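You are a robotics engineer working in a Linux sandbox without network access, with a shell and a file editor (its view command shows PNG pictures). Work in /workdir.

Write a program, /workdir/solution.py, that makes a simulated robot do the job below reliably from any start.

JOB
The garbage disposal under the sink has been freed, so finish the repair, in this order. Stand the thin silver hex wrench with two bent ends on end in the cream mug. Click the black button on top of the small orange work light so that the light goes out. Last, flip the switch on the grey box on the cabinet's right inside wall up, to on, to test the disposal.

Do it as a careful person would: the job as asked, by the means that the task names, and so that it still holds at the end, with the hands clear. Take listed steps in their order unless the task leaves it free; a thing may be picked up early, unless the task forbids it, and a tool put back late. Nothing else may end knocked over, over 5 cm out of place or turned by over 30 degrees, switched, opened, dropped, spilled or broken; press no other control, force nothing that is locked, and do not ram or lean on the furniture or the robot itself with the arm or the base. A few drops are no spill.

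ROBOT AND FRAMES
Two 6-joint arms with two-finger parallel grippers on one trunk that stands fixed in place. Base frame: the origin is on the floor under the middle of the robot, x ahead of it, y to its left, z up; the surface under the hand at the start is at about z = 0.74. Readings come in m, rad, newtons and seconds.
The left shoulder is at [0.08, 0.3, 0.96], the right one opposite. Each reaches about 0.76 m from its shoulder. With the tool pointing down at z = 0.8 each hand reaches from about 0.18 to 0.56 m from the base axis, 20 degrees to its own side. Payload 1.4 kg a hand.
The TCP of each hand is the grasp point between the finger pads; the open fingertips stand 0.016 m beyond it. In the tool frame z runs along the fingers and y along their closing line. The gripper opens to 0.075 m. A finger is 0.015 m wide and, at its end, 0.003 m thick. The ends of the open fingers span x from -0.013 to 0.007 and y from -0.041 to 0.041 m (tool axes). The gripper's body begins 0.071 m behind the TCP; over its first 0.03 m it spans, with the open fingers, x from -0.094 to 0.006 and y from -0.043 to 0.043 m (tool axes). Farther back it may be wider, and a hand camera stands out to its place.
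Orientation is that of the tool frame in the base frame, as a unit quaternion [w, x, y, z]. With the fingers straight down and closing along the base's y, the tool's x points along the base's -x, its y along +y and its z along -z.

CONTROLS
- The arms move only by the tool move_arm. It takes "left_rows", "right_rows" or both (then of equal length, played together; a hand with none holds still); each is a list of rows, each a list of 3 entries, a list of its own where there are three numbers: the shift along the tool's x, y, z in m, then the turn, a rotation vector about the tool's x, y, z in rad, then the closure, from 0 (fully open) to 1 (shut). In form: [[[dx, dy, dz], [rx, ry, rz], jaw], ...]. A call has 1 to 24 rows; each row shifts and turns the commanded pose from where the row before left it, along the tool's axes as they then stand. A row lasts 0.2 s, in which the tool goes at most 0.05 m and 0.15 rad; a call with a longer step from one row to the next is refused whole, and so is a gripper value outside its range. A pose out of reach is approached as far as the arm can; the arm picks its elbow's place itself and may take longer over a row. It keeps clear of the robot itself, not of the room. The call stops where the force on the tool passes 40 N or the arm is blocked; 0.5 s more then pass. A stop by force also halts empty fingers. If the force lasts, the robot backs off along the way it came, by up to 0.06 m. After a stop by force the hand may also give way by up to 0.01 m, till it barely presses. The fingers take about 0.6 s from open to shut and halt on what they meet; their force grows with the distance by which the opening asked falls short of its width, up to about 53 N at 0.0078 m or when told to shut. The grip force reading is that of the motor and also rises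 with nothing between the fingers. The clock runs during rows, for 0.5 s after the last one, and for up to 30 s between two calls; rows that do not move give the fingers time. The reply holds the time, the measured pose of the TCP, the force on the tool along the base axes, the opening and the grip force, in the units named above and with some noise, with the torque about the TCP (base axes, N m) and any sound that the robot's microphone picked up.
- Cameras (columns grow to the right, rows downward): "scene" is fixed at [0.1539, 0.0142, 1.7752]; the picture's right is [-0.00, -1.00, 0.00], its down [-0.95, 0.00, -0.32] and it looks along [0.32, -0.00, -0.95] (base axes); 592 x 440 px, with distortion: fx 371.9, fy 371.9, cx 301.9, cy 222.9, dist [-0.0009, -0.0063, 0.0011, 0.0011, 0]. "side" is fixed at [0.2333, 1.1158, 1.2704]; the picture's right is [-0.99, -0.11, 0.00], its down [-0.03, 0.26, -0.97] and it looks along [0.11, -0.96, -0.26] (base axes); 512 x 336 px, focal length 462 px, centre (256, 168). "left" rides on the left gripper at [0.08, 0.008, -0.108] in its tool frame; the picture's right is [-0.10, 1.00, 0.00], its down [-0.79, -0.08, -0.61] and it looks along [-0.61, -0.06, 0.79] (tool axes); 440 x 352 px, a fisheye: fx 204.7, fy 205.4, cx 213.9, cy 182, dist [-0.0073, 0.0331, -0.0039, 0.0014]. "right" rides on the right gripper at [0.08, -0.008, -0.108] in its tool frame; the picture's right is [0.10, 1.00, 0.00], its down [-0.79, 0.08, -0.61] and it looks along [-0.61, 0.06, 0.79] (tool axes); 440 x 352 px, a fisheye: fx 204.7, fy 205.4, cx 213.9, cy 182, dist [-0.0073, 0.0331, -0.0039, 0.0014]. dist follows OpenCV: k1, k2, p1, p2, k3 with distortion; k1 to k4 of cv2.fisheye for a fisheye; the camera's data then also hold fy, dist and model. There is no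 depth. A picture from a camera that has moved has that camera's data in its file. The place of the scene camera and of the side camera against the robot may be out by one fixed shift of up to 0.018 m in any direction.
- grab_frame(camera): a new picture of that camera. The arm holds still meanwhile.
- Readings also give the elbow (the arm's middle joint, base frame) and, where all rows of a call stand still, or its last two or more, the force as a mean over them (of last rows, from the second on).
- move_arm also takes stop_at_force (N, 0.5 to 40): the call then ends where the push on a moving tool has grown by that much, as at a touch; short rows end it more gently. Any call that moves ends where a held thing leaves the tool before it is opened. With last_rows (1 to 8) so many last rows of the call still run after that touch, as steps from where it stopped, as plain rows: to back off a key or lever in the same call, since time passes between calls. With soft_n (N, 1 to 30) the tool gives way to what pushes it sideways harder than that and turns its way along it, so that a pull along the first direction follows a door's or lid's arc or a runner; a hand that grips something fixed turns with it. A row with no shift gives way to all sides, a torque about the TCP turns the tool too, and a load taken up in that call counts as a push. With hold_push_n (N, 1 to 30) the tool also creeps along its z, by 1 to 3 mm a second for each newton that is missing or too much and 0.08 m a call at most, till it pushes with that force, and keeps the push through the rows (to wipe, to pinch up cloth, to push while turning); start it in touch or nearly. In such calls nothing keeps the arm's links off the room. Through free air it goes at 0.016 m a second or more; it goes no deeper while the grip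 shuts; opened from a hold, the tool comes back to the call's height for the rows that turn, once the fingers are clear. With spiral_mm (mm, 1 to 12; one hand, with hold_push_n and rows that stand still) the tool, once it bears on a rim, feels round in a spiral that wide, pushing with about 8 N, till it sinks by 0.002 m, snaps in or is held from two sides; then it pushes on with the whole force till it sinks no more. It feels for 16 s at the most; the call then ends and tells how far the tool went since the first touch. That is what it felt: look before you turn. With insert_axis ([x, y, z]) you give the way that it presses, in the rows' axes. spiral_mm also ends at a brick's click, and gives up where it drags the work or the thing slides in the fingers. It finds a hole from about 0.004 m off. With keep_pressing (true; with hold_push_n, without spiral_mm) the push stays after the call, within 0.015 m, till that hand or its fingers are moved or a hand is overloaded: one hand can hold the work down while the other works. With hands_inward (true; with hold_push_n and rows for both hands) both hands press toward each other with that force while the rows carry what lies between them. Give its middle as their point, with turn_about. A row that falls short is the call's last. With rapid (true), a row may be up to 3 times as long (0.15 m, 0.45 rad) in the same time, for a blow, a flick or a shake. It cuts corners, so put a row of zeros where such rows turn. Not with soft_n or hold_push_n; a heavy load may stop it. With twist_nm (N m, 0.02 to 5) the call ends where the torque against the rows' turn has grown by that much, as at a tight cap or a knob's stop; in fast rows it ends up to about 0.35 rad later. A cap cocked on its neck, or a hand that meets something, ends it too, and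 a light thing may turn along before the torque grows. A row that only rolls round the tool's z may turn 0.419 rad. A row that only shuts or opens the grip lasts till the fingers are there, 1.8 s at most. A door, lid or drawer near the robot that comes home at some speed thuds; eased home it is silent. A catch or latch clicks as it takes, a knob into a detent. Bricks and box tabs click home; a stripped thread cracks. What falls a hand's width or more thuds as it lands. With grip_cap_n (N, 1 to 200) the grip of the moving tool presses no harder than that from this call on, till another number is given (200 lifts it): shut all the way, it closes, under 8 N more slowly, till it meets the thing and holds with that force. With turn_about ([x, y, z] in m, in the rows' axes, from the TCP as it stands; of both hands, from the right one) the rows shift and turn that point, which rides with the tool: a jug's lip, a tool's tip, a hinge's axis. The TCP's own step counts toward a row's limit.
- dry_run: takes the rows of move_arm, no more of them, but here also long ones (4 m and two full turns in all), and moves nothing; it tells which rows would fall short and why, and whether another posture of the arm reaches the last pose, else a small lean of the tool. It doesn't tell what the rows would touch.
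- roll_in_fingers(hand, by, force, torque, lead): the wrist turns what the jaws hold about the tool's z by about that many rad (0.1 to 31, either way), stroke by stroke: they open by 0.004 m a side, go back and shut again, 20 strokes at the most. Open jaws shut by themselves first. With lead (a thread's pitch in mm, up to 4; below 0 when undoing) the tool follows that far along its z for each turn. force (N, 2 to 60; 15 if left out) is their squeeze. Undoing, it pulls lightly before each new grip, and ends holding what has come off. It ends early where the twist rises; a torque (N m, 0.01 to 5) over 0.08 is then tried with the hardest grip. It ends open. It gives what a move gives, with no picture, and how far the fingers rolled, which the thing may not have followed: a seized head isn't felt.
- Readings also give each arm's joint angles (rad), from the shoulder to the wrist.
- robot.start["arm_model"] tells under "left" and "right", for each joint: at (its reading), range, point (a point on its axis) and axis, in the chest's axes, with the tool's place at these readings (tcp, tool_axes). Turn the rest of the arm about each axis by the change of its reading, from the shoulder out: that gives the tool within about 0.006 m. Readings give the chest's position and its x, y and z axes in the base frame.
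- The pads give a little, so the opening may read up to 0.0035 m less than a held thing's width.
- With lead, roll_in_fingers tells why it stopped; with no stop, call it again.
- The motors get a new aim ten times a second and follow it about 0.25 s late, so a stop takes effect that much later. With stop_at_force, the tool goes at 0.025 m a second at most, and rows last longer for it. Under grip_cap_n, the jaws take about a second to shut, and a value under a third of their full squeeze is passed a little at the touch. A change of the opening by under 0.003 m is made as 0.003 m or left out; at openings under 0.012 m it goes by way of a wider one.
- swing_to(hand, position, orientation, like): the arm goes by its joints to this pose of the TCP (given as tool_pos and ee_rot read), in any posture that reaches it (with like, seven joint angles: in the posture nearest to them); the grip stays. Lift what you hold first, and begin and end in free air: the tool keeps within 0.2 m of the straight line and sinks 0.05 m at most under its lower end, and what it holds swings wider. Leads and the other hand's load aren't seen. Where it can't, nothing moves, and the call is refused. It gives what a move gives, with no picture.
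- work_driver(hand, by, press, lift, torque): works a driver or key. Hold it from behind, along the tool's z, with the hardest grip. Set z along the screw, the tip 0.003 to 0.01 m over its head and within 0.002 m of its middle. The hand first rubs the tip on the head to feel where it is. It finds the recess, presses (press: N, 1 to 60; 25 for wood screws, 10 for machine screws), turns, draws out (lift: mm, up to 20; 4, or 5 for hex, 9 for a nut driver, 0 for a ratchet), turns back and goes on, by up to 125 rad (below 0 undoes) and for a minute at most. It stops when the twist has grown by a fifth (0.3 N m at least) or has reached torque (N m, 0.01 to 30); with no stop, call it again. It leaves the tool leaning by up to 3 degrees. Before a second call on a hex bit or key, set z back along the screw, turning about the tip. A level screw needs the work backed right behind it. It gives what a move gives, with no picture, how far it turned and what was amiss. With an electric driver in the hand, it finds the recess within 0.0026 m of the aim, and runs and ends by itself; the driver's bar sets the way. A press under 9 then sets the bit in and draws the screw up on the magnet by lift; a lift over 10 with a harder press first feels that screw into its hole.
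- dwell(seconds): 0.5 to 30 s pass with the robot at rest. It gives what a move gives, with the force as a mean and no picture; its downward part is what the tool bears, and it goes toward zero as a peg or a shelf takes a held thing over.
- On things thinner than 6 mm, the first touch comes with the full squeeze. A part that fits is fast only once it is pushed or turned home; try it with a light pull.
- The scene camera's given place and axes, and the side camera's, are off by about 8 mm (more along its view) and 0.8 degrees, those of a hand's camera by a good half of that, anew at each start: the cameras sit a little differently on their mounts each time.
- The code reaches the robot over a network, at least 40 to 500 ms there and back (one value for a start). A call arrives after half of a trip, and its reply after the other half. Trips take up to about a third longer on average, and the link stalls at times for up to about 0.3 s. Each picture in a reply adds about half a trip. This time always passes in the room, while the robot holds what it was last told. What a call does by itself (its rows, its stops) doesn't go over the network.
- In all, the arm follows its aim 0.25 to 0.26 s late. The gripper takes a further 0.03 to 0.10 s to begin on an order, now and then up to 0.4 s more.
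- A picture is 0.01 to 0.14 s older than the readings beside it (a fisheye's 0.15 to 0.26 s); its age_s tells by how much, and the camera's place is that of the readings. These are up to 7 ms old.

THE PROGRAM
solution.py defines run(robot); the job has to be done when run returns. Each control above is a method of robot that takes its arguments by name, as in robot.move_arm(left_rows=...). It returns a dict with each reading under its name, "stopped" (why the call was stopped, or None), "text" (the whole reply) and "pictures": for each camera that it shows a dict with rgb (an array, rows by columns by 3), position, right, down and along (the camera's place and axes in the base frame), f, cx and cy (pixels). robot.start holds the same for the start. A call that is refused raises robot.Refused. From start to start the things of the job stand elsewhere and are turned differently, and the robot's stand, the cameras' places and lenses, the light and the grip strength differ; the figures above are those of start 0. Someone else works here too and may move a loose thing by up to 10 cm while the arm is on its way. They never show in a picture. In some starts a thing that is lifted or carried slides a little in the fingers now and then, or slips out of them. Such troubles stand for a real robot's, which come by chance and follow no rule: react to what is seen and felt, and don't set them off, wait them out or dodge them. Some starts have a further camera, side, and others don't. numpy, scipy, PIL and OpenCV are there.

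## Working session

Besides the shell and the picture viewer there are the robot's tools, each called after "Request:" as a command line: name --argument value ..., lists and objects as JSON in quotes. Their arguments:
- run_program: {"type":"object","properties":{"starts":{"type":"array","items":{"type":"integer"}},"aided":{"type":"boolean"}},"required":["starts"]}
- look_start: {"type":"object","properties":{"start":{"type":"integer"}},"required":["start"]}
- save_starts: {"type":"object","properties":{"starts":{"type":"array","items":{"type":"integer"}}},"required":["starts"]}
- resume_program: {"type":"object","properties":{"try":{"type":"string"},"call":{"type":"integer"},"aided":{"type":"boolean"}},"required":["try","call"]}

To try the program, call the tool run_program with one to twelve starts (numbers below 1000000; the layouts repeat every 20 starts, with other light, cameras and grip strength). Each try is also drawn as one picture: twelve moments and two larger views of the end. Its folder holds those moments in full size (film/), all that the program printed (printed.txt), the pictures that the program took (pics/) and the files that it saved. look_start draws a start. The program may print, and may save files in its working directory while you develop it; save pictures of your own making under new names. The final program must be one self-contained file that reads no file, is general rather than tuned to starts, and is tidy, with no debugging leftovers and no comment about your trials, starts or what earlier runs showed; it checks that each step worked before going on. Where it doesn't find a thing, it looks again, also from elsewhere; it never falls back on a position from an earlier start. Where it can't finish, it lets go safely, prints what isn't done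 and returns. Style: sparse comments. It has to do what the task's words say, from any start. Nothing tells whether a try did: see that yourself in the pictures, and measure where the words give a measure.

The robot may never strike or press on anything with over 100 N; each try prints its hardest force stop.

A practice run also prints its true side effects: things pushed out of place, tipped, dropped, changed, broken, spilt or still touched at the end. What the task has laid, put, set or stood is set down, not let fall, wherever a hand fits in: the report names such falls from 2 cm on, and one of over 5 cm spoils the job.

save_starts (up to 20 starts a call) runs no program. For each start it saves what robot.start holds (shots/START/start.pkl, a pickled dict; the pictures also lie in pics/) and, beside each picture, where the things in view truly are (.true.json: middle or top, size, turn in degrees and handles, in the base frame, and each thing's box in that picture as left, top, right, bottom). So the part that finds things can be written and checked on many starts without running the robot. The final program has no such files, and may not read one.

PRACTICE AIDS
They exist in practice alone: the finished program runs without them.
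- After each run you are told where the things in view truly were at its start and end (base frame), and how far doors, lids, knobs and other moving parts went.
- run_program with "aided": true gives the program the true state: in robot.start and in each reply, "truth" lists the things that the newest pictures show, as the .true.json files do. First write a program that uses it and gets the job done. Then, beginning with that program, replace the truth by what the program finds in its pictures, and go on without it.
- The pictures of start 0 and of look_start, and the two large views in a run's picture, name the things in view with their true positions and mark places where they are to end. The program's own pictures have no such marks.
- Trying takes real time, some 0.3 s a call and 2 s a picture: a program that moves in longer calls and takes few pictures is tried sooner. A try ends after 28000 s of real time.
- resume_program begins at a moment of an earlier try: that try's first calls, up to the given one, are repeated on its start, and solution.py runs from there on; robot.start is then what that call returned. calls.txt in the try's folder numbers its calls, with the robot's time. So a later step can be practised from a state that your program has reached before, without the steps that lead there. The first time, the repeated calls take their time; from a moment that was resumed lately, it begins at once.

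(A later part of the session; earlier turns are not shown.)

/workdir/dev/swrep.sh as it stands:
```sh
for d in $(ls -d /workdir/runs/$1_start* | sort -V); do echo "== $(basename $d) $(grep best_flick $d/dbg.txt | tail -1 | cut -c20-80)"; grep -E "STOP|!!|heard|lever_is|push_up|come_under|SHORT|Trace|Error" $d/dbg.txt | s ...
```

Request:
run_program --starts '[100,101,102,104,109,112,117,118,130,116]' --aided true

```text
start 100: the program ran to its end; ended at 102 s after 81 calls; force stops 1, the hardest at 43 N; side effects: none; picture: runs/025_start100/film.png
truly, at the start (base frame, m): offset hex wrench middle [0.297, 0.125, 0.743], turned -40.0 degrees; mug middle [0.327, -0.141, 0.787], turned 176.0 degrees; work light button middle [0.378, 0.25, 0.825], slid to -0.0 (shut 0.0, open 0.003); disposal switch middle [0.717, -0.039, 1.034], turned to -25.0 degrees (shut -25.0, open 25.0); work light middle [0.378, 0.25, 0.781], turned -90.0 degrees; radish end middle [0.495, -0.27, 0.751], turned 25.0 degrees; radish end middle [0.483, -0.225, 0.75], turned -5.0 degrees; water pump pliers middle [0.493, 0.179, 0.748], turned -82.0 degrees; radish end middle [0.495, -0.18, 0.751], turned -35.0 degrees; adjustable spanner middle [0.42, 0.48, 0.748], turned -90.0 degrees; tongs middle [0.595, -0.276, 0.755], turned -90.0 degrees; flat screwdriver middle [0.593, 0.21, 0.755], turned -96.0 degrees; right cabinet door middle [0.607, -0.328, 1.047], turned to 177.0 degrees (shut 0.0, open 178.0); scrubbing brush middle [0.472, -0.54, 0.782], turned -5.0 degrees; carrot end middle [0.513, -0.067, 0.755], turned -90.0 degrees; scrap bowl middle [0.513, -0.05, 0.774], turned -90.0 degrees
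truly, at the end (base frame, m): offset hex wrench middle [0.297, 0.125, 0.743], turned -40.0 degrees; mug middle [0.327, -0.141, 0.787], turned 176.0 degrees; work light button middle [0.378, 0.25, 0.825], slid to -0.0 (shut 0.0, open 0.003); disposal switch middle [0.717, -0.039, 1.046], turned to 25.0 degrees (shut -25.0, open 25.0); adjustable spanner middle [0.42, 0.48, 0.748], turned -90.0 degrees; scrubbing brush middle [0.472, -0.54, 0.782], turned -5.0 degrees; work light middle [0.378, 0.25, 0.781], turned -90.0 degrees; sponge middle [0.45, 0.655, 0.756]; right cabinet door middle [0.607, -0.328, 1.047], turned to 177.0 degrees (shut 0.0, open 178.0); radish end middle [0.495, -0.27, 0.751], turned 25.0 degrees
truly, parts that move: work light button slides from 0 (shut) to 3 (open) mm: -0 at the start, -0 to -0 on the way, -0 at the end; disposal switch turns from -25 (shut) to 25 (open) degrees: -25 at the start, -25 to 25 on the way, 25 at the end; right cabinet door turns from 0 (shut) to 178 (open) degrees: 177 at the start, 177 to 177 on the way, 177 at the end; tank temperature dial turns from -70 (shut) to 70 (open) degrees: 0 at the start, 0 to 0 on the way, 0 at the end

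start 101: the program ran to its end; ended at 82 s after 48 calls; force stops 0; side effects: none; picture: runs/025_start101/film.png
truly, at the start (base frame, m): offset hex wrench middle [0.497, -0.179, 0.743], turned -143.0 degrees; mug middle [0.594, -0.28, 0.787], turned -69.0 degrees; work light button middle [0.387, 0.086, 0.825], slid to -0.0 (shut 0.0, open 0.003); disposal switch middle [0.818, 0.197, 1.034], turned to -25.0 degrees (shut -25.0, open 25.0); adjustable spanner middle [0.24, 0.354, 0.748], turned -45.0 degrees; flat screwdriver middle [0.568, 0.21, 0.755], turned -51.0 degrees; work light middle [0.387, 0.086, 0.781], turned -45.0 degrees; water pump pliers middle [0.519, 0.117, 0.748], turned -37.0 degrees; sponge middle [0.138, 0.499, 0.756]; carrot end middle [0.679, -0.035, 0.755], turned 35.0 degrees; scrap bowl middle [0.695, -0.03, 0.774], turned -45.0 degrees; carrot end middle [0.707, -0.042, 0.755], turned -45.0 degrees; radish end middle [0.774, -0.135, 0.751], turned 10.0 degrees; carrot end middle [0.699, -0.014, 0.755], turned -5.0 degrees; radish end middle [0.798, -0.175, 0.75], turned 40.0 degrees
truly, at the end (base frame, m): offset hex wrench middle [0.497, -0.179, 0.743], turned -143.0 degrees; mug middle [0.594, -0.28, 0.787], turned -69.0 degrees; work light button middle [0.387, 0.086, 0.825], slid to -0.0 (shut 0.0, open 0.003); disposal switch middle [0.818, 0.197, 1.046], turned to 25.0 degrees (shut -25.0, open 25.0); sponge middle [0.138, 0.499, 0.756]; adjustable spanner middle [0.24, 0.354, 0.748], turned -45.0 degrees; white bottle cap middle [0.387, 0.818, 1.009], turned -173.0 degrees; green cleaner bottle middle [0.387, 0.818, 0.878], turned -173.0 degrees
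truly, parts that move: work light button slides from 0 (shut) to 3 (open) mm: -0 at the start, -0 to -0 on the way, -0 at the end; disposal switch turns from -25 (shut) to 25 (open) degrees: -25 at the start, -25 to 25 on the way, 25 at the end; right cabinet door turns from 0 (shut) to 178 (open) degrees: 177 at the start, 177 to 177 on the way, 177 at the end; tank temperature dial turns from -70 (shut) to 70 (open) degrees: 0 at the start, 0 to 0 on the way, 0 at the end

start 102: the program ran to its end; ended at 115 s after 56 calls; force stops 1, the hardest at 40 N; side effects: none; picture: runs/025_start102/film.png
truly, at the start (base frame, m): offset hex wrench middle [0.38, -0.022, 0.743], turned -166.0 degrees; mug middle [0.364, -0.269, 0.787], turned 165.0 degrees; work light button middle [0.418, 0.2, 0.825], slid to -0.0 (shut 0.0, open 0.003); disposal switch middle [0.767, -0.089, 1.034], turned to -25.0 degrees (shut -25.0, open 25.0); work light middle [0.418, 0.2, 0.781], turned -90.0 degrees; radish end middle [0.523, -0.275, 0.75], turned -5.0 degrees; adjustable spanner middle [0.47, 0.43, 0.748], turned -90.0 degrees; radish end middle [0.535, -0.32, 0.751], turned 25.0 degrees; radish end middle [0.535, -0.23, 0.751], turned -35.0 degrees; water pump pliers middle [0.533, 0.129, 0.748], turned -82.0 degrees; carrot end middle [0.553, -0.117, 0.755], turned -90.0 degrees; tongs middle [0.635, -0.326, 0.755], turned -90.0 degrees; scrap bowl middle [0.553, -0.1, 0.774], turned -90.0 degrees; carrot end middle [0.538, -0.091, 0.755], turned -10.0 degrees; flat screwdriver middle [0.633, 0.16, 0.755], turned -96.0 degrees; carrot end middle [0.568, -0.092, 0.755], turned -50.0 degrees
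truly, at the end (base frame, m): offset hex wrench middle [0.38, -0.022, 0.743], turned -166.0 degrees; mug middle [0.364, -0.269, 0.787], turned 165.0 degrees; work light button middle [0.418, 0.2, 0.825], slid to -0.0 (shut 0.0, open 0.003); disposal switch middle [0.767, -0.089, 1.046], turned to 25.0 degrees (shut -25.0, open 25.0); adjustable spanner middle [0.47, 0.43, 0.748], turned -90.0 degrees; sponge middle [0.5, 0.605, 0.756]; scrubbing brush middle [0.522, -0.59, 0.782], turned -5.0 degrees; work light middle [0.418, 0.2, 0.781], turned -90.0 degrees
truly, parts that move: work light button slides from 0 (shut) to 3 (open) mm: -0 at the start, -0 to -0 on the way, -0 at the end; disposal switch turns from -25 (shut) to 25 (open) degrees: -25 at the start, -25 to 25 on the way, 25 at the end; right cabinet door turns from 0 (shut) to 178 (open) degrees: 177 at the start, 177 to 177 on the way, 177 at the end; tank temperature dial turns from -70 (shut) to 70 (open) degrees: 0 at the start, 0 to 0 on the way, 0 at the end

start 104: the program ran to its end; ended at 87 s after 59 calls; force stops 0; side effects: none; picture: runs/025_start104/film.png
truly, at the start (base frame, m): offset hex wrench middle [0.284, -0.027, 0.743], turned -95.0 degrees; mug middle [0.58, -0.163, 0.787], turned -60.0 degrees; work light button middle [0.247, 0.177, 0.825], slid to -0.0 (shut 0.0, open 0.003); disposal switch middle [0.747, 0.268, 1.034], turned to -25.0 degrees (shut -25.0, open 25.0); flat screwdriver middle [0.428, 0.301, 0.755], turned -51.0 degrees; water pump pliers middle [0.379, 0.208, 0.748], turned -37.0 degrees; work light middle [0.247, 0.177, 0.781], turned -45.0 degrees; adjustable spanner middle [0.17, 0.424, 0.748], turned -45.0 degrees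; carrot end middle [0.559, 0.077, 0.755], turned -5.0 degrees; scrap bowl middle [0.555, 0.06, 0.774], turned -45.0 degrees; carrot end middle [0.539, 0.056, 0.755], turned 35.0 degrees; carrot end middle [0.567, 0.048, 0.755], turned -45.0 degrees; radish end middle [0.658, -0.085, 0.75], turned 40.0 degrees; radish end middle [0.634, -0.045, 0.751], turned 10.0 degrees; radish end middle [0.698, -0.108, 0.751], turned 70.0 degrees; sponge middle [0.067, 0.569, 0.756]
truly, at the end (base frame, m): offset hex wrench middle [0.284, -0.027, 0.743], turned -95.0 degrees; mug middle [0.58, -0.163, 0.787], turned -60.0 degrees; work light button middle [0.247, 0.177, 0.825], slid to -0.0 (shut 0.0, open 0.003); disposal switch middle [0.747, 0.268, 1.046], turned to 25.0 degrees (shut -25.0, open 25.0); adjustable spanner middle [0.17, 0.424, 0.748], turned -45.0 degrees; sponge middle [0.067, 0.569, 0.756]; flat screwdriver middle [0.428, 0.301, 0.755], turned -51.0 degrees; work light middle [0.247, 0.177, 0.781], turned -45.0 degrees; water pump pliers middle [0.379, 0.208, 0.748], turned -37.0 degrees
truly, parts that move: work light button slides from 0 (shut) to 3 (open) mm: -0 at the start, -0 to -0 on the way, -0 at the end; disposal switch turns from -25 (shut) to 25 (open) degrees: -25 at the start, -25 to 25 on the way, 25 at the end; right cabinet door turns from 0 (shut) to 178 (open) degrees: 177 at the start, 177 to 177 on the way, 177 at the end; tank temperature dial turns from -70 (shut) to 70 (open) degrees: 0 at the start, 0 to 0 on the way, 0 at the end

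start 109: the program ran to its end; ended at 89 s after 44 calls; force stops 0; side effects: none; picture: runs/025_start109/film.png
truly, at the start (base frame, m): offset hex wrench middle [0.324, -0.075, 0.743], turned -46.0 degrees; mug middle [0.541, -0.272, 0.787], turned 166.0 degrees; work light button middle [0.313, 0.101, 0.825], slid to -0.0 (shut 0.0, open 0.003); disposal switch middle [0.818, 0.197, 1.034], turned to -25.0 degrees (shut -25.0, open 25.0); flat screwdriver middle [0.494, 0.225, 0.755], turned -51.0 degrees; adjustable spanner middle [0.24, 0.354, 0.748], turned -45.0 degrees; water pump pliers middle [0.445, 0.132, 0.748], turned -37.0 degrees; work light middle [0.313, 0.101, 0.781], turned -45.0 degrees; sponge middle [0.138, 0.499, 0.756]; carrot end middle [0.604, -0.02, 0.755], turned 35.0 degrees; radish end middle [0.7, -0.12, 0.751], turned 10.0 degrees; scrap bowl middle [0.621, -0.016, 0.774], turned -45.0 degrees; radish end middle [0.723, -0.161, 0.75], turned 40.0 degrees; carrot end middle [0.633, -0.028, 0.755], turned -45.0 degrees; carrot end middle [0.625, 0.001, 0.755], turned -5.0 degrees; radish end middle [0.764, -0.184, 0.751], turned 70.0 degrees
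truly, at the end (base frame, m): offset hex wrench middle [0.324, -0.075, 0.743], turned -46.0 degrees; mug middle [0.541, -0.272, 0.787], turned 166.0 degrees; work light button middle [0.313, 0.101, 0.825], slid to -0.0 (shut 0.0, open 0.003); disposal switch middle [0.818, 0.197, 1.046], turned to 25.0 degrees (shut -25.0, open 25.0); sponge middle [0.138, 0.499, 0.756]; adjustable spanner middle [0.24, 0.354, 0.748], turned -45.0 degrees; green cleaner bottle middle [0.387, 0.818, 0.878], turned -173.0 degrees; flat screwdriver middle [0.494, 0.225, 0.755], turned -51.0 degrees
truly, parts that move: work light button slides from 0 (shut) to 3 (open) mm: -0 at the start, -0 to -0 on the way, -0 at the end; disposal switch turns from -25 (shut) to 25 (open) degrees: -25 at the start, -25 to 25 on the way, 25 at the end; right cabinet door turns from 0 (shut) to 178 (open) degrees: 177 at the start, 177 to 177 on the way, 177 at the end; tank temperature dial turns from -70 (shut) to 70 (open) degrees: 0 at the start, 0 to 0 on the way, 0 at the end

start 112: the program ran to its end; ended at 97 s after 60 calls; force stops 2, the hardest at 40 N; side effects: none; picture: runs/025_start112/film.png
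truly, at the start (base frame, m): offset hex wrench middle [0.293, 0.01, 0.743], turned -141.0 degrees; mug middle [0.27, -0.146, 0.787], turned -163.0 degrees; work light button middle [0.385, 0.199, 0.825], slid to -0.0 (shut 0.0, open 0.003); disposal switch middle [0.767, -0.039, 1.034], turned to -25.0 degrees (shut -25.0, open 25.0); work light middle [0.385, 0.199, 0.781], turned -90.0 degrees; radish end middle [0.49, -0.276, 0.75], turned -5.0 degrees; radish end middle [0.502, -0.321, 0.751], turned 25.0 degrees; radish end middle [0.502, -0.231, 0.751], turned -35.0 degrees; adjustable spanner middle [0.47, 0.48, 0.748], turned -90.0 degrees; water pump pliers middle [0.5, 0.128, 0.748], turned -82.0 degrees; tongs middle [0.603, -0.327, 0.755], turned -90.0 degrees; carrot end middle [0.52, -0.118, 0.755], turned -90.0 degrees; scrap bowl middle [0.52, -0.101, 0.774], turned -90.0 degrees; carrot end middle [0.505, -0.092, 0.755], turned -10.0 degrees; flat screwdriver middle [0.6, 0.159, 0.755], turned -96.0 degrees; carrot end middle [0.535, -0.093, 0.755], turned -50.0 degrees
truly, at the end (base frame, m): offset hex wrench middle [0.293, 0.01, 0.743], turned -141.0 degrees; mug middle [0.27, -0.146, 0.787], turned -163.0 degrees; work light button middle [0.385, 0.199, 0.825], slid to -0.0 (shut 0.0, open 0.003); disposal switch middle [0.767, -0.039, 1.046], turned to 25.0 degrees (shut -25.0, open 25.0); adjustable spanner middle [0.47, 0.48, 0.748], turned -90.0 degrees; scrubbing brush middle [0.522, -0.54, 0.782], turned -5.0 degrees; work light middle [0.385, 0.199, 0.781], turned -90.0 degrees; radish end middle [0.502, -0.321, 0.751], turned 25.0 degrees; sponge middle [0.5, 0.655, 0.756]; radish end middle [0.49, -0.276, 0.75], turned -5.0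 degrees
truly, parts that move: work light button slides from 0 (shut) to 3 (open) mm: -0 at the start, -0 to -0 on the way, -0 at the end; disposal switch turns from -25 (shut) to 25 (open) degrees: -25 at the start, -25 to 25 on the way, 25 at the end; right cabinet door turns from 0 (shut) to 178 (open) degrees: 177 at the start, 177 to 177 on the way, 177 at the end; tank temperature dial turns from -70 (shut) to 70 (open) degrees: 0 at the start, 0 to 0 on the way, 0 at the end

start 117: the program ran to its end; ended at 101 s after 53 calls; force stops 2, the hardest at 45 N; side effects: none; picture: runs/025_start117/film.png
truly, at the start (base frame, m): offset hex wrench middle [0.316, 0.095, 0.743], turned 26.0 degrees; mug middle [0.276, -0.15, 0.787], turned 132.0 degrees; work light button middle [0.385, 0.242, 0.825], slid to -0.0 (shut 0.0, open 0.003); disposal switch middle [0.767, 0.011, 1.034], turned to -25.0 degrees (shut -25.0, open 25.0); work light middle [0.385, 0.242, 0.781], turned -90.0 degrees; radish end middle [0.502, -0.278, 0.751], turned 25.0 degrees; radish end middle [0.49, -0.233, 0.75], turned -5.0 degrees; water pump pliers middle [0.5, 0.171, 0.748], turned -82.0 degrees; radish end middle [0.502, -0.188, 0.751], turned -35.0 degrees; scrubbing brush middle [0.522, -0.49, 0.782], turned -5.0 degrees; tongs middle [0.603, -0.284, 0.755], turned -90.0 degrees; flat screwdriver middle [0.6, 0.202, 0.755], turned -96.0 degrees; adjustable spanner middle [0.47, 0.53, 0.748], turned -90.0 degrees; carrot end middle [0.52, -0.075, 0.755], turned -90.0 degrees; scrap bowl middle [0.52, -0.058, 0.774], turned -90.0 degrees; carrot end middle [0.505, -0.049, 0.755], turned -10.0 degrees
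truly, at the end (base frame, m): offset hex wrench middle [0.316, 0.095, 0.743], turned 26.0 degrees; mug middle [0.276, -0.15, 0.787], turned 132.0 degrees; work light button middle [0.385, 0.242, 0.825], slid to -0.0 (shut 0.0, open 0.003); disposal switch middle [0.767, 0.011, 1.046], turned to 25.0 degrees (shut -25.0, open 25.0); work light middle [0.385, 0.242, 0.781], turned -90.0 degrees; adjustable spanner middle [0.47, 0.53, 0.748], turned -90.0 degrees; scrubbing brush middle [0.522, -0.49, 0.782], turned -5.0 degrees
truly, parts that move: work light button slides from 0 (shut) to 3 (open) mm: -0 at the start, -0 to -0 on the way, -0 at the end; disposal switch turns from -25 (shut) to 25 (open) degrees: -25 at the start, -25 to 25 on the way, 25 at the end; right cabinet door turns from 0 (shut) to 178 (open) degrees: 177 at the start, 177 to 177 on the way, 177 at the end; tank temperature dial turns from -70 (shut) to 70 (open) degrees: 0 at the start, 0 to 0 on the way, 0 at the end

start 118: the program ran to its end; ended at 61 s after 30 calls; force stops 0; side effects: none; picture: runs/025_start118/film.png
truly, at the start (base frame, m): offset hex wrench middle [0.31, 0.007, 0.743], turned 137.0 degrees; mug middle [0.337, -0.181, 0.787], turned -70.0 degrees; work light button middle [0.435, 0.117, 0.825], slid to -0.0 (shut 0.0, open 0.003); disposal switch middle [0.817, -0.139, 1.034], turned to -25.0 degrees (shut -25.0, open 25.0); adjustable spanner middle [0.52, 0.38, 0.748], turned -90.0 degrees; radish end middle [0.54, -0.358, 0.75], turned -5.0 degrees; radish end middle [0.552, -0.313, 0.751], turned -35.0 degrees; work light middle [0.435, 0.117, 0.781], turned -90.0 degrees; radish end middle [0.552, -0.403, 0.751],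 turned 25.0 degrees; carrot end middle [0.57, -0.2, 0.755], turned -90.0 degrees; scrap bowl middle [0.57, -0.183, 0.774], turned -90.0 degrees; carrot end middle [0.555, -0.174, 0.755], turned -10.0 degrees; carrot end middle [0.585, -0.175, 0.755], turned -50.0 degrees; tongs middle [0.653, -0.409, 0.755], turned -90.0 degrees; water pump pliers middle [0.55, 0.046, 0.748], turned -82.0 degrees; sponge middle [0.55, 0.555, 0.756]
truly, at the end (base frame, m): offset hex wrench middle [0.31, 0.007, 0.743], turned 137.0 degrees; mug middle [0.337, -0.181, 0.787], turned -70.0 degrees; work light button middle [0.435, 0.117, 0.825], slid to -0.0 (shut 0.0, open 0.003); disposal switch middle [0.817, -0.139, 1.046], turned to 25.0 degrees (shut -25.0, open 25.0); adjustable spanner middle [0.52, 0.38, 0.748], turned -90.0 degrees; radish end middle [0.552, -0.403, 0.751], turned 25.0 degrees; radish end middle [0.54, -0.358, 0.75], turned -5.0 degrees; sponge middle [0.55, 0.555, 0.756]
truly, parts that move: work light button slides from 0 (shut) to 3 (open) mm: -0 at the start, -0 to -0 on the way, -0 at the end; disposal switch turns from -25 (shut) to 25 (open) degrees: -25 at the start, -25 to 25 on the way, 25 at the end; right cabinet door turns from 0 (shut) to 178 (open) degrees: 177 at the start, 177 to 177 on the way, 177 at the end; tank temperature dial turns from -70 (shut) to 70 (open) degrees: 0 at the start, 0 to 0 on the way, 0 at the end

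start 130: the program ran to its end; ended at 56 s after 29 calls; force stops 0; side effects: none; picture: runs/025_start130/film.png
truly, at the start (base frame, m): offset hex wrench middle [0.563, -0.024, 0.743], turned 47.0 degrees; mug middle [0.343, -0.088, 0.787], turned -5.0 degrees; work light button middle [0.673, 0.058, 0.825], slid to -0.0 (shut 0.0, open 0.003); disposal switch middle [0.762, -0.393, 1.034], turned to -25.0 degrees (shut -25.0, open 25.0); radish end middle [0.412, -0.352, 0.75], turned -50.0 degrees; radish end middle [0.452, -0.329, 0.751], turned -80.0 degrees; radish end middle [0.388, -0.392, 0.751], turned -20.0 degrees; carrot end middle [0.544, -0.262, 0.755], turned -135.0 degrees; scrap bowl middle [0.556, -0.25, 0.774], turned -135.0 degrees; carrot end middle [0.552, -0.233, 0.755], turned -55.0 degrees; tongs middle [0.455, -0.468, 0.755], turned -135.0 degrees; carrot end middle [0.573, -0.254, 0.755], turned -95.0 degrees; right cabinet door middle [0.48, -0.52, 1.047], turned to 177.0 degrees (shut 0.0, open 178.0); scrubbing brush middle [0.235, -0.574, 0.782], turned -50.0 degrees; work light middle [0.673, 0.058, 0.781], turned -135.0 degrees; water pump pliers middle [0.704, -0.073, 0.748], turned -127.0 degrees
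truly, at the end (base frame, m): offset hex wrench middle [0.563, -0.024, 0.743], turned 47.0 degrees; mug middle [0.343, -0.088, 0.787], turned -5.0 degrees; work light button middle [0.673, 0.058, 0.825], slid to -0.0 (shut 0.0, open 0.003); disposal switch middle [0.762, -0.393, 1.046], turned to 25.0 degrees (shut -25.0, open 25.0); right cabinet door middle [0.48, -0.52, 1.047], turned to 177.0 degrees (shut 0.0, open 178.0); scrubbing brush middle [0.235, -0.574, 0.782], turned -50.0 degrees; radish end middle [0.388, -0.392, 0.751], turned -20.0 degrees; radish end middle [0.412, -0.352, 0.75], turned -50.0 degrees; tongs middle [0.455, -0.468, 0.755], turned -135.0 degrees; radish end middle [0.452, -0.329, 0.751], turned -80.0 degrees
truly, parts that move: work light button slides from 0 (shut) to 3 (open) mm: -0 at the start, -0 to -0 on the way, -0 at the end; disposal switch turns from -25 (shut) to 25 (open) degrees: -25 at the start, -25 to 25 on the way, 25 at the end; right cabinet door turns from 0 (shut) to 178 (open) degrees: 177 at the start, 177 to 177 on the way, 177 at the end; tank temperature dial turns from -70 (shut) to 70 (open) degrees: 0 at the start, 0 to 0 on the way, 0 at the end

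start 116: the program ran to its end; ended at 113 s after 58 calls; force stops 0; side effects: none; picture: runs/025_start116/film.png
truly, at the start (base frame, m): offset hex wrench middle [0.51, 0.006, 0.743], turned 150.0 degrees; mug middle [0.29, -0.175, 0.787], turned -67.0 degrees; work light button middle [0.611, 0.096, 0.825], slid to -0.0 (shut 0.0, open 0.003); disposal switch middle [0.762, -0.464, 1.034], turned to -25.0 degrees (shut -25.0, open 25.0); radish end middle [0.39, -0.291, 0.751], turned -80.0 degrees; radish end middle [0.349, -0.314, 0.75], turned -50.0 degrees; radish end middle [0.326, -0.354, 0.751], turned -20.0 degrees; carrot end middle [0.482, -0.223, 0.755], turned -135.0 degrees; scrap bowl middle [0.494, -0.211, 0.774], turned -135.0 degrees; tongs middle [0.393, -0.43, 0.755], turned -135.0 degrees; carrot end middle [0.49, -0.195, 0.755], turned -55.0 degrees; carrot end middle [0.511, -0.216, 0.755], turned -95.0 degrees; work light middle [0.611, 0.096, 0.781], turned -135.0 degrees; right cabinet door middle [0.48, -0.59, 1.047], turned to 177.0 degrees (shut 0.0, open 178.0); scrubbing brush middle [0.235, -0.644, 0.782], turned -50.0 degrees; water pump pliers middle [0.642, -0.035, 0.748], turned -127.0 degrees
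truly, at the end (base frame, m): offset hex wrench middle [0.51, 0.006, 0.743], turned 150.0 degrees; mug middle [0.29, -0.175, 0.787], turned -67.0 degrees; work light button middle [0.611, 0.096, 0.825], slid to -0.0 (shut 0.0, open 0.003); disposal switch middle [0.762, -0.464, 1.046], turned to 25.0 degrees (shut -25.0, open 25.0); right cabinet door middle [0.48, -0.59, 1.047], turned to 177.0 degrees (shut 0.0, open 178.0); scrubbing brush middle [0.235, -0.644, 0.782], turned -50.0 degrees; radish end middle [0.326, -0.354, 0.751], turned -20.0 degrees; tongs middle [0.393, -0.43, 0.755], turned -135.0 degrees; radish end middle [0.349, -0.314, 0.75], turned -50.0 degrees; radish end middle [0.39, -0.291, 0.751], turned -80.0 degrees
truly, parts that move: work light button slides from 0 (shut) to 3 (open) mm: -0 at the start, -0 to -0 on the way, -0 at the end; disposal switch turns from -25 (shut) to 25 (open) degrees: -25 at the start, -25 to 25 on the way, 25 at the end; right cabinet door turns from 0 (shut) to 178 (open) degrees: 177 at the start, 177 to 177 on the way, 177 at the end; tank temperature dial turns from -70 (shut) to 70 (open) degrees: 0 at the start, 0 to 0 on the way, 0 at the end
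```

```bash
cd /workdir/dev; bash swrep.sh 025
```

```text
== 025_start100  left z [ 0.89  -0.362  0.276] open 0.000 merit 1.85 0.3s
u 1,0,-5| BL|P 6 -> 0,-1,-8|u -1,-2,-8| BL|P 9 -> 0,-1,-5|u 0,1,-9| BL|P 12 -> 0,0,-4|u 0,1,-8| F43|click|P 15 -> -5,-4,18|up 0.5753|
== 025_start101  left z [0.959 0.059 0.276] open 0.000 merit 1.61 0.3s
u 1,0,-8| BL|P 6 -> 2,1,-4|u 1,1,-8| BL|click|P 9 -> -9,1,20|up 0.4637|
== 025_start102  right z [ 0.948 -0.161  0.276] open 0.000 merit 1.45 0.3s
u 1,1,-7|P 6 -> -3,1,-1|come_under False 0,1,-18|up 0.0539|u 1,0,-5| F40|click|P 19 -> -6,-2,19|up 0.6007|
== 025_start104  left z [0.893 0.398 0.208] open 0.000 merit 1.81 0.1s
u 0,1,-4| BL|P 6 -> -1,1,-8|u 1,-1,-5| BL|P 9 -> -2,-1,-10|u 0,0,-4| BL|click|P 12 -> -8,-5,16|up 0.5123|
== 025_start109  left z [0.913 0.223 0.342] open 0.000 merit 1.81 0.4s
u -1,-1,-7|P 6 -> -3,-1,-3|u -1,-1,-4| BL|click|P 9 -> -8,-2,16|up 0.5293|
== 025_start112  left z [ 0.867 -0.362  0.342] open 0.000 merit 1.86 0.2s
u -1,0,-7| BL|P 6 -> 0,-1,-9| F40|come_under False -10,4,-1|up 0.0093|u -1,0,-8| F40|click|P 19 -> -7,-2,17|up 0.5167|
== 025_start116  right z [ 0.549 -0.809  0.208] open 0.000 merit 1.38 0.1s
u 0,0,-5|P 6 -> -5,2,1|come_under False 2,0,-17|up 0.0335|u 0,0,-4|click|P 19 -> -53,-16,182|up 0.5797|
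== 025_start117  left z [ 0.87  -0.355  0.342] open 0.000 merit 1.88 0.2s
u 0,-1,-4| BL|P 6 -> 1,1,-7| F40|come_under False -12,-1,-1|up 0.0422|u -1,-1,-4| F45|click|P 19 -> -4,-4,5|up 0.5370|
== 025_start118  right z [ 0.945 -0.176  0.276] open 0.000 merit 1.31 0.3s
u 0,-1,-10|click|P 6 -> -6,-2,19|up 0.6139|
== 025_start130  right z [ 0.645 -0.713  0.276] open 0.000 merit 1.13 0.2s
u 0,0,-6|click|P 6 -> -7,0,19|up 0.5881|
```

```bash
cd /workdir/dev && wc -l p*.py && cat mk.sh sw.sh && cat p7_flip.py p6_light.py p8_main.py
```

```text
  275 p1_geom.py
  253 p2a_view.py
   79 p2b_switch.py
  303 p2c_things.py
  173 p3_plan.py
  263 p4_robot.py
  146 p5_wrench.py
   53 p6_light.py
   84 p7_flip.py
   28 p8_main.py
   29 probe1.py
 1686 total
cd /workdir/dev
cat p1_geom.py p2a_view.py p2b_switch.py p2c_things.py p3_plan.py p4_robot.py p5_wrench.py p6_light.py p7_flip.py p8_main.py > clean.py
if [ "$1" = clean ]; then cp clean.py ../solution.py; else cat clean.py dbg.py > ../solution.py; fi
python -m pyflakes clean.py 2>/dev/null; python -c "import ast;ast.parse(open('/workdir/solution.py').read())"; wc -l clean.py
cd /workdir/dev; bash mk.sh; cat >> ../solution.py <<'F'

def _run(robot):
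    job = Job(robot)
    for arm in job.arms.values(): arm.shift(0.08 * UP); arm.park()
    try: flip_switch(job)
    except Trouble as e: print(e)
    let_go(job)
F


# ---------------------------------------------------------------- step 3: the switch

def see_switch(job, arm, doubt, angle=OFF):
    """Correct the cabinet's place from the hand's camera; returns the picture, or None if the switch does not show."""
    view = arm.look()
    pivot, axes, score = fit_switch(view, *job.room.cabinet, doubt, angle)
    if score < 0.4:
        return None
    job.room.cabinet = pivot, axes
    return view


def push_up(arm, flick, cabinet, force, draw):
    """Lift the lever from under it. Drawing back a little keeps it from jamming, which a stretched arm needs most."""
    under = flick.posture(cabinet, 0.0, 0.004)
    draw = max(draw, np.interp(under[2] - CRANK, [0.35, 0.7], [0.003, 0.0]))
    push = flick.posture(cabinet, flick.short(cabinet) + draw, 0.0) - under
    push += arm.give(flick.contact, force * (UP - 0.35 * cabinet[1][:, 0]))
    start = arm.command()
    if not arm.play([forward(arm.hand, bounded(start + t * push)) for t in np.linspace(0, 1, int(force / 2.7) + 1)[1:]]):
        arm.relax()


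def come_under(arm, flick, cabinet):
    """Bring the finger in well below the lever and then up to it; returns whether it got there."""
    for back, down, within in ((0.012, 0.011, 0.003), (0.0, 0.011, 0.003), (0.0, 0.004, 0.0015)):
        goal = flick.posture(cabinet, back, down)
        if arm.reach(goal, flick.contact, within) or arm.miss(goal, flick.contact) > 0.006:
            return False
    return True


def lift_lever(job, arm, flick, forces, draw):
    """Push the lever up ever harder till it gives, and draw back."""
    room, clicks = job.room, job.clicks
    for back, within, doubt in ((0.05, 0.005, 0.015), (0.022, 0.002, 0.008)):
        if arm.reach(flick.posture(room.cabinet, back), flick.contact, within, max(flick.opening, 0.035)):
            break
        if not see_switch(job, arm, doubt):
            break
    else:
        arm.grip(flick.opening)
        for force in forces:
            if job.clicks > clicks or arm.point(flick.contact)[2] > room.cabinet[0][2] or not come_under(arm, flick, room.cabinet):
                break
            push_up(arm, flick, room.cabinet, force, draw)
    if all(arm.shift(-0.05 * flick.ahead, 0.008) for _ in range(3)):
        raise Trouble("the hand is caught at the switch")
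    arm.reach(flick.posture(room.cabinet, 0.08), flick.contact, 0.01, tries=1)


def face_switch(job):
    """Bring a hand before the switch; returns it and the way to lift the lever."""
    room = job.room
    for cabinet, doubt in itertools.product(job.cabinets[:3], (0.04, 0.08)):
        room.cabinet = cabinet[:2]
        flick = best_flick(room, SIDE)
        if not np.isfinite(flick.merit(room)):
            continue
        arm = job.only(flick.hand)
        for back, doubt in ((0.12 + doubt, doubt), (0.10, 0.02)):
            q = next(q for q in (flick.posture(room.cabinet, b) for b in np.r_[np.arange(back, 0.06, -0.01), 0.06]) if q is not None)
            arm.travel(forward(arm.hand, q), 0.072)
            if not see_switch(job, arm, doubt):
                break
            flick = best_flick(room, [arm.hand])
        else:
            return arm, flick
    room.cabinet = job.cabinets[0][:2]
    raise Trouble("the switch is nowhere to be seen")


def flip_switch(job):
    arm, flick = face_switch(job)
    arm.travel(forward(arm.hand, flick.posture(job.room.cabinet, 0.08)), 0.072)
    for forces, draw in (((6, 9, 12, 15, 18), 0.0), ((19, 24), 0.0), ((19, 25), 0.003), ((26, 31), 0.0), ((28, 34), 0.0015), ((30, 36), 0.0)):
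        lift_lever(job, arm, flick, forces, draw)
        arm.grip(0.072)
        view = see_switch(job, arm, 0.012, None)
        if view and lever_is_up(view, *job.room.cabinet) > 0.45:
            return
    raise Trouble("the switch stays off")


# ---------------------------------------------------------------- step 2: the work light

def hover_over_button(job, button):
    """Bring a hand close over the button, following the light where it has been moved."""
    hand, frame = best_press(job.room, button, SIDE)
    height = 0.08
    for _ in range(8):
        arm, pose = job.only(hand), placed(button + height * UP, frame, TIP)
        if height < 0.08:
            arm.settle(pose, TIP, 0.004)
        else:
            arm.travel(pose, 0.075)
        found = job.sight("light", arm.look(), button, 0.13)
        if not found:
            break
        off, button = norm(found[0][:2] - button[:2]), found[0]
        if off > 0.045:
            (hand, frame), height = best_press(job.room, button, SIDE), 0.08
        elif height < 0.08 and off < 0.01:
            return arm, frame, button
        else:
            height = 0.035
    raise Lost("the work light is not where it was")


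def press_button(job, button, most):
    """Press ever harder, up to the given force, till the button clicks."""
    arm, frame, button = hover_over_button(job, button)
    clicks = job.clicks
    arm.settle(placed(button + 0.014 * UP, frame, TIP), TIP, 0.0015, 0.0)
    arm.sink(button, TIP, 0.014)
    start, touch = arm.command(), arm.point(TIP)
    for force in np.arange(2.0, most, 2.0):
        if job.clicks > clicks or norm(arm.point(TIP) - touch) > 0.01 or arm.steer(start + arm.give(TIP, -force * UP)):
            break
    arm.play([lifted(arm.pose(), 0.01), lifted(arm.pose(), 0.06)], pace=0.02)


def click_light(job):
    button = job.locate("light")[0]
    lit, clicks = job.scene, job.clicks
    for force in (12, 16, 20, 26, 32, 38):
        try:
            press_button(job, button, force)
        except Lost as reason:
            print(f"Starting over, as {reason}.")
        job.survey()
        button = job.locate("light")[0]
        if dimming(lit, job.scene, button) > (0.002 if (job.clicks - clicks) % 2 else 0.008):
            return
    raise Trouble("the light stays on")


def let_go(job):
    """Lay down what is held and take the hands clear."""
    for arm in job.arms.values():
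        try:
            if arm.held:
                arm.withdraw()
                lay_wrench(job, arm)
            arm.park()
        except (Trouble, job.robot.Refused) as reason:
            print(f"The {arm.hand} arm stays where it is: {reason}.")


def run(robot):
    job = Job(robot)
    steps = [("stand the wrench in the mug", stand_wrench), ("click the work light off", click_light),
             ("flip the disposal switch on", flip_switch)]
    try:
        for arm in job.arms.values():
            arm.shift(0.08 * UP)
        job.survey()
        while steps:
            steps[0][1](job)
            steps.pop(0)
    except (Trouble, robot.Refused) as reason:
        print(f"Stopped, as {reason}. Not done: {'; '.join(name for name, _ in steps)}.")
    let_go(job)
```

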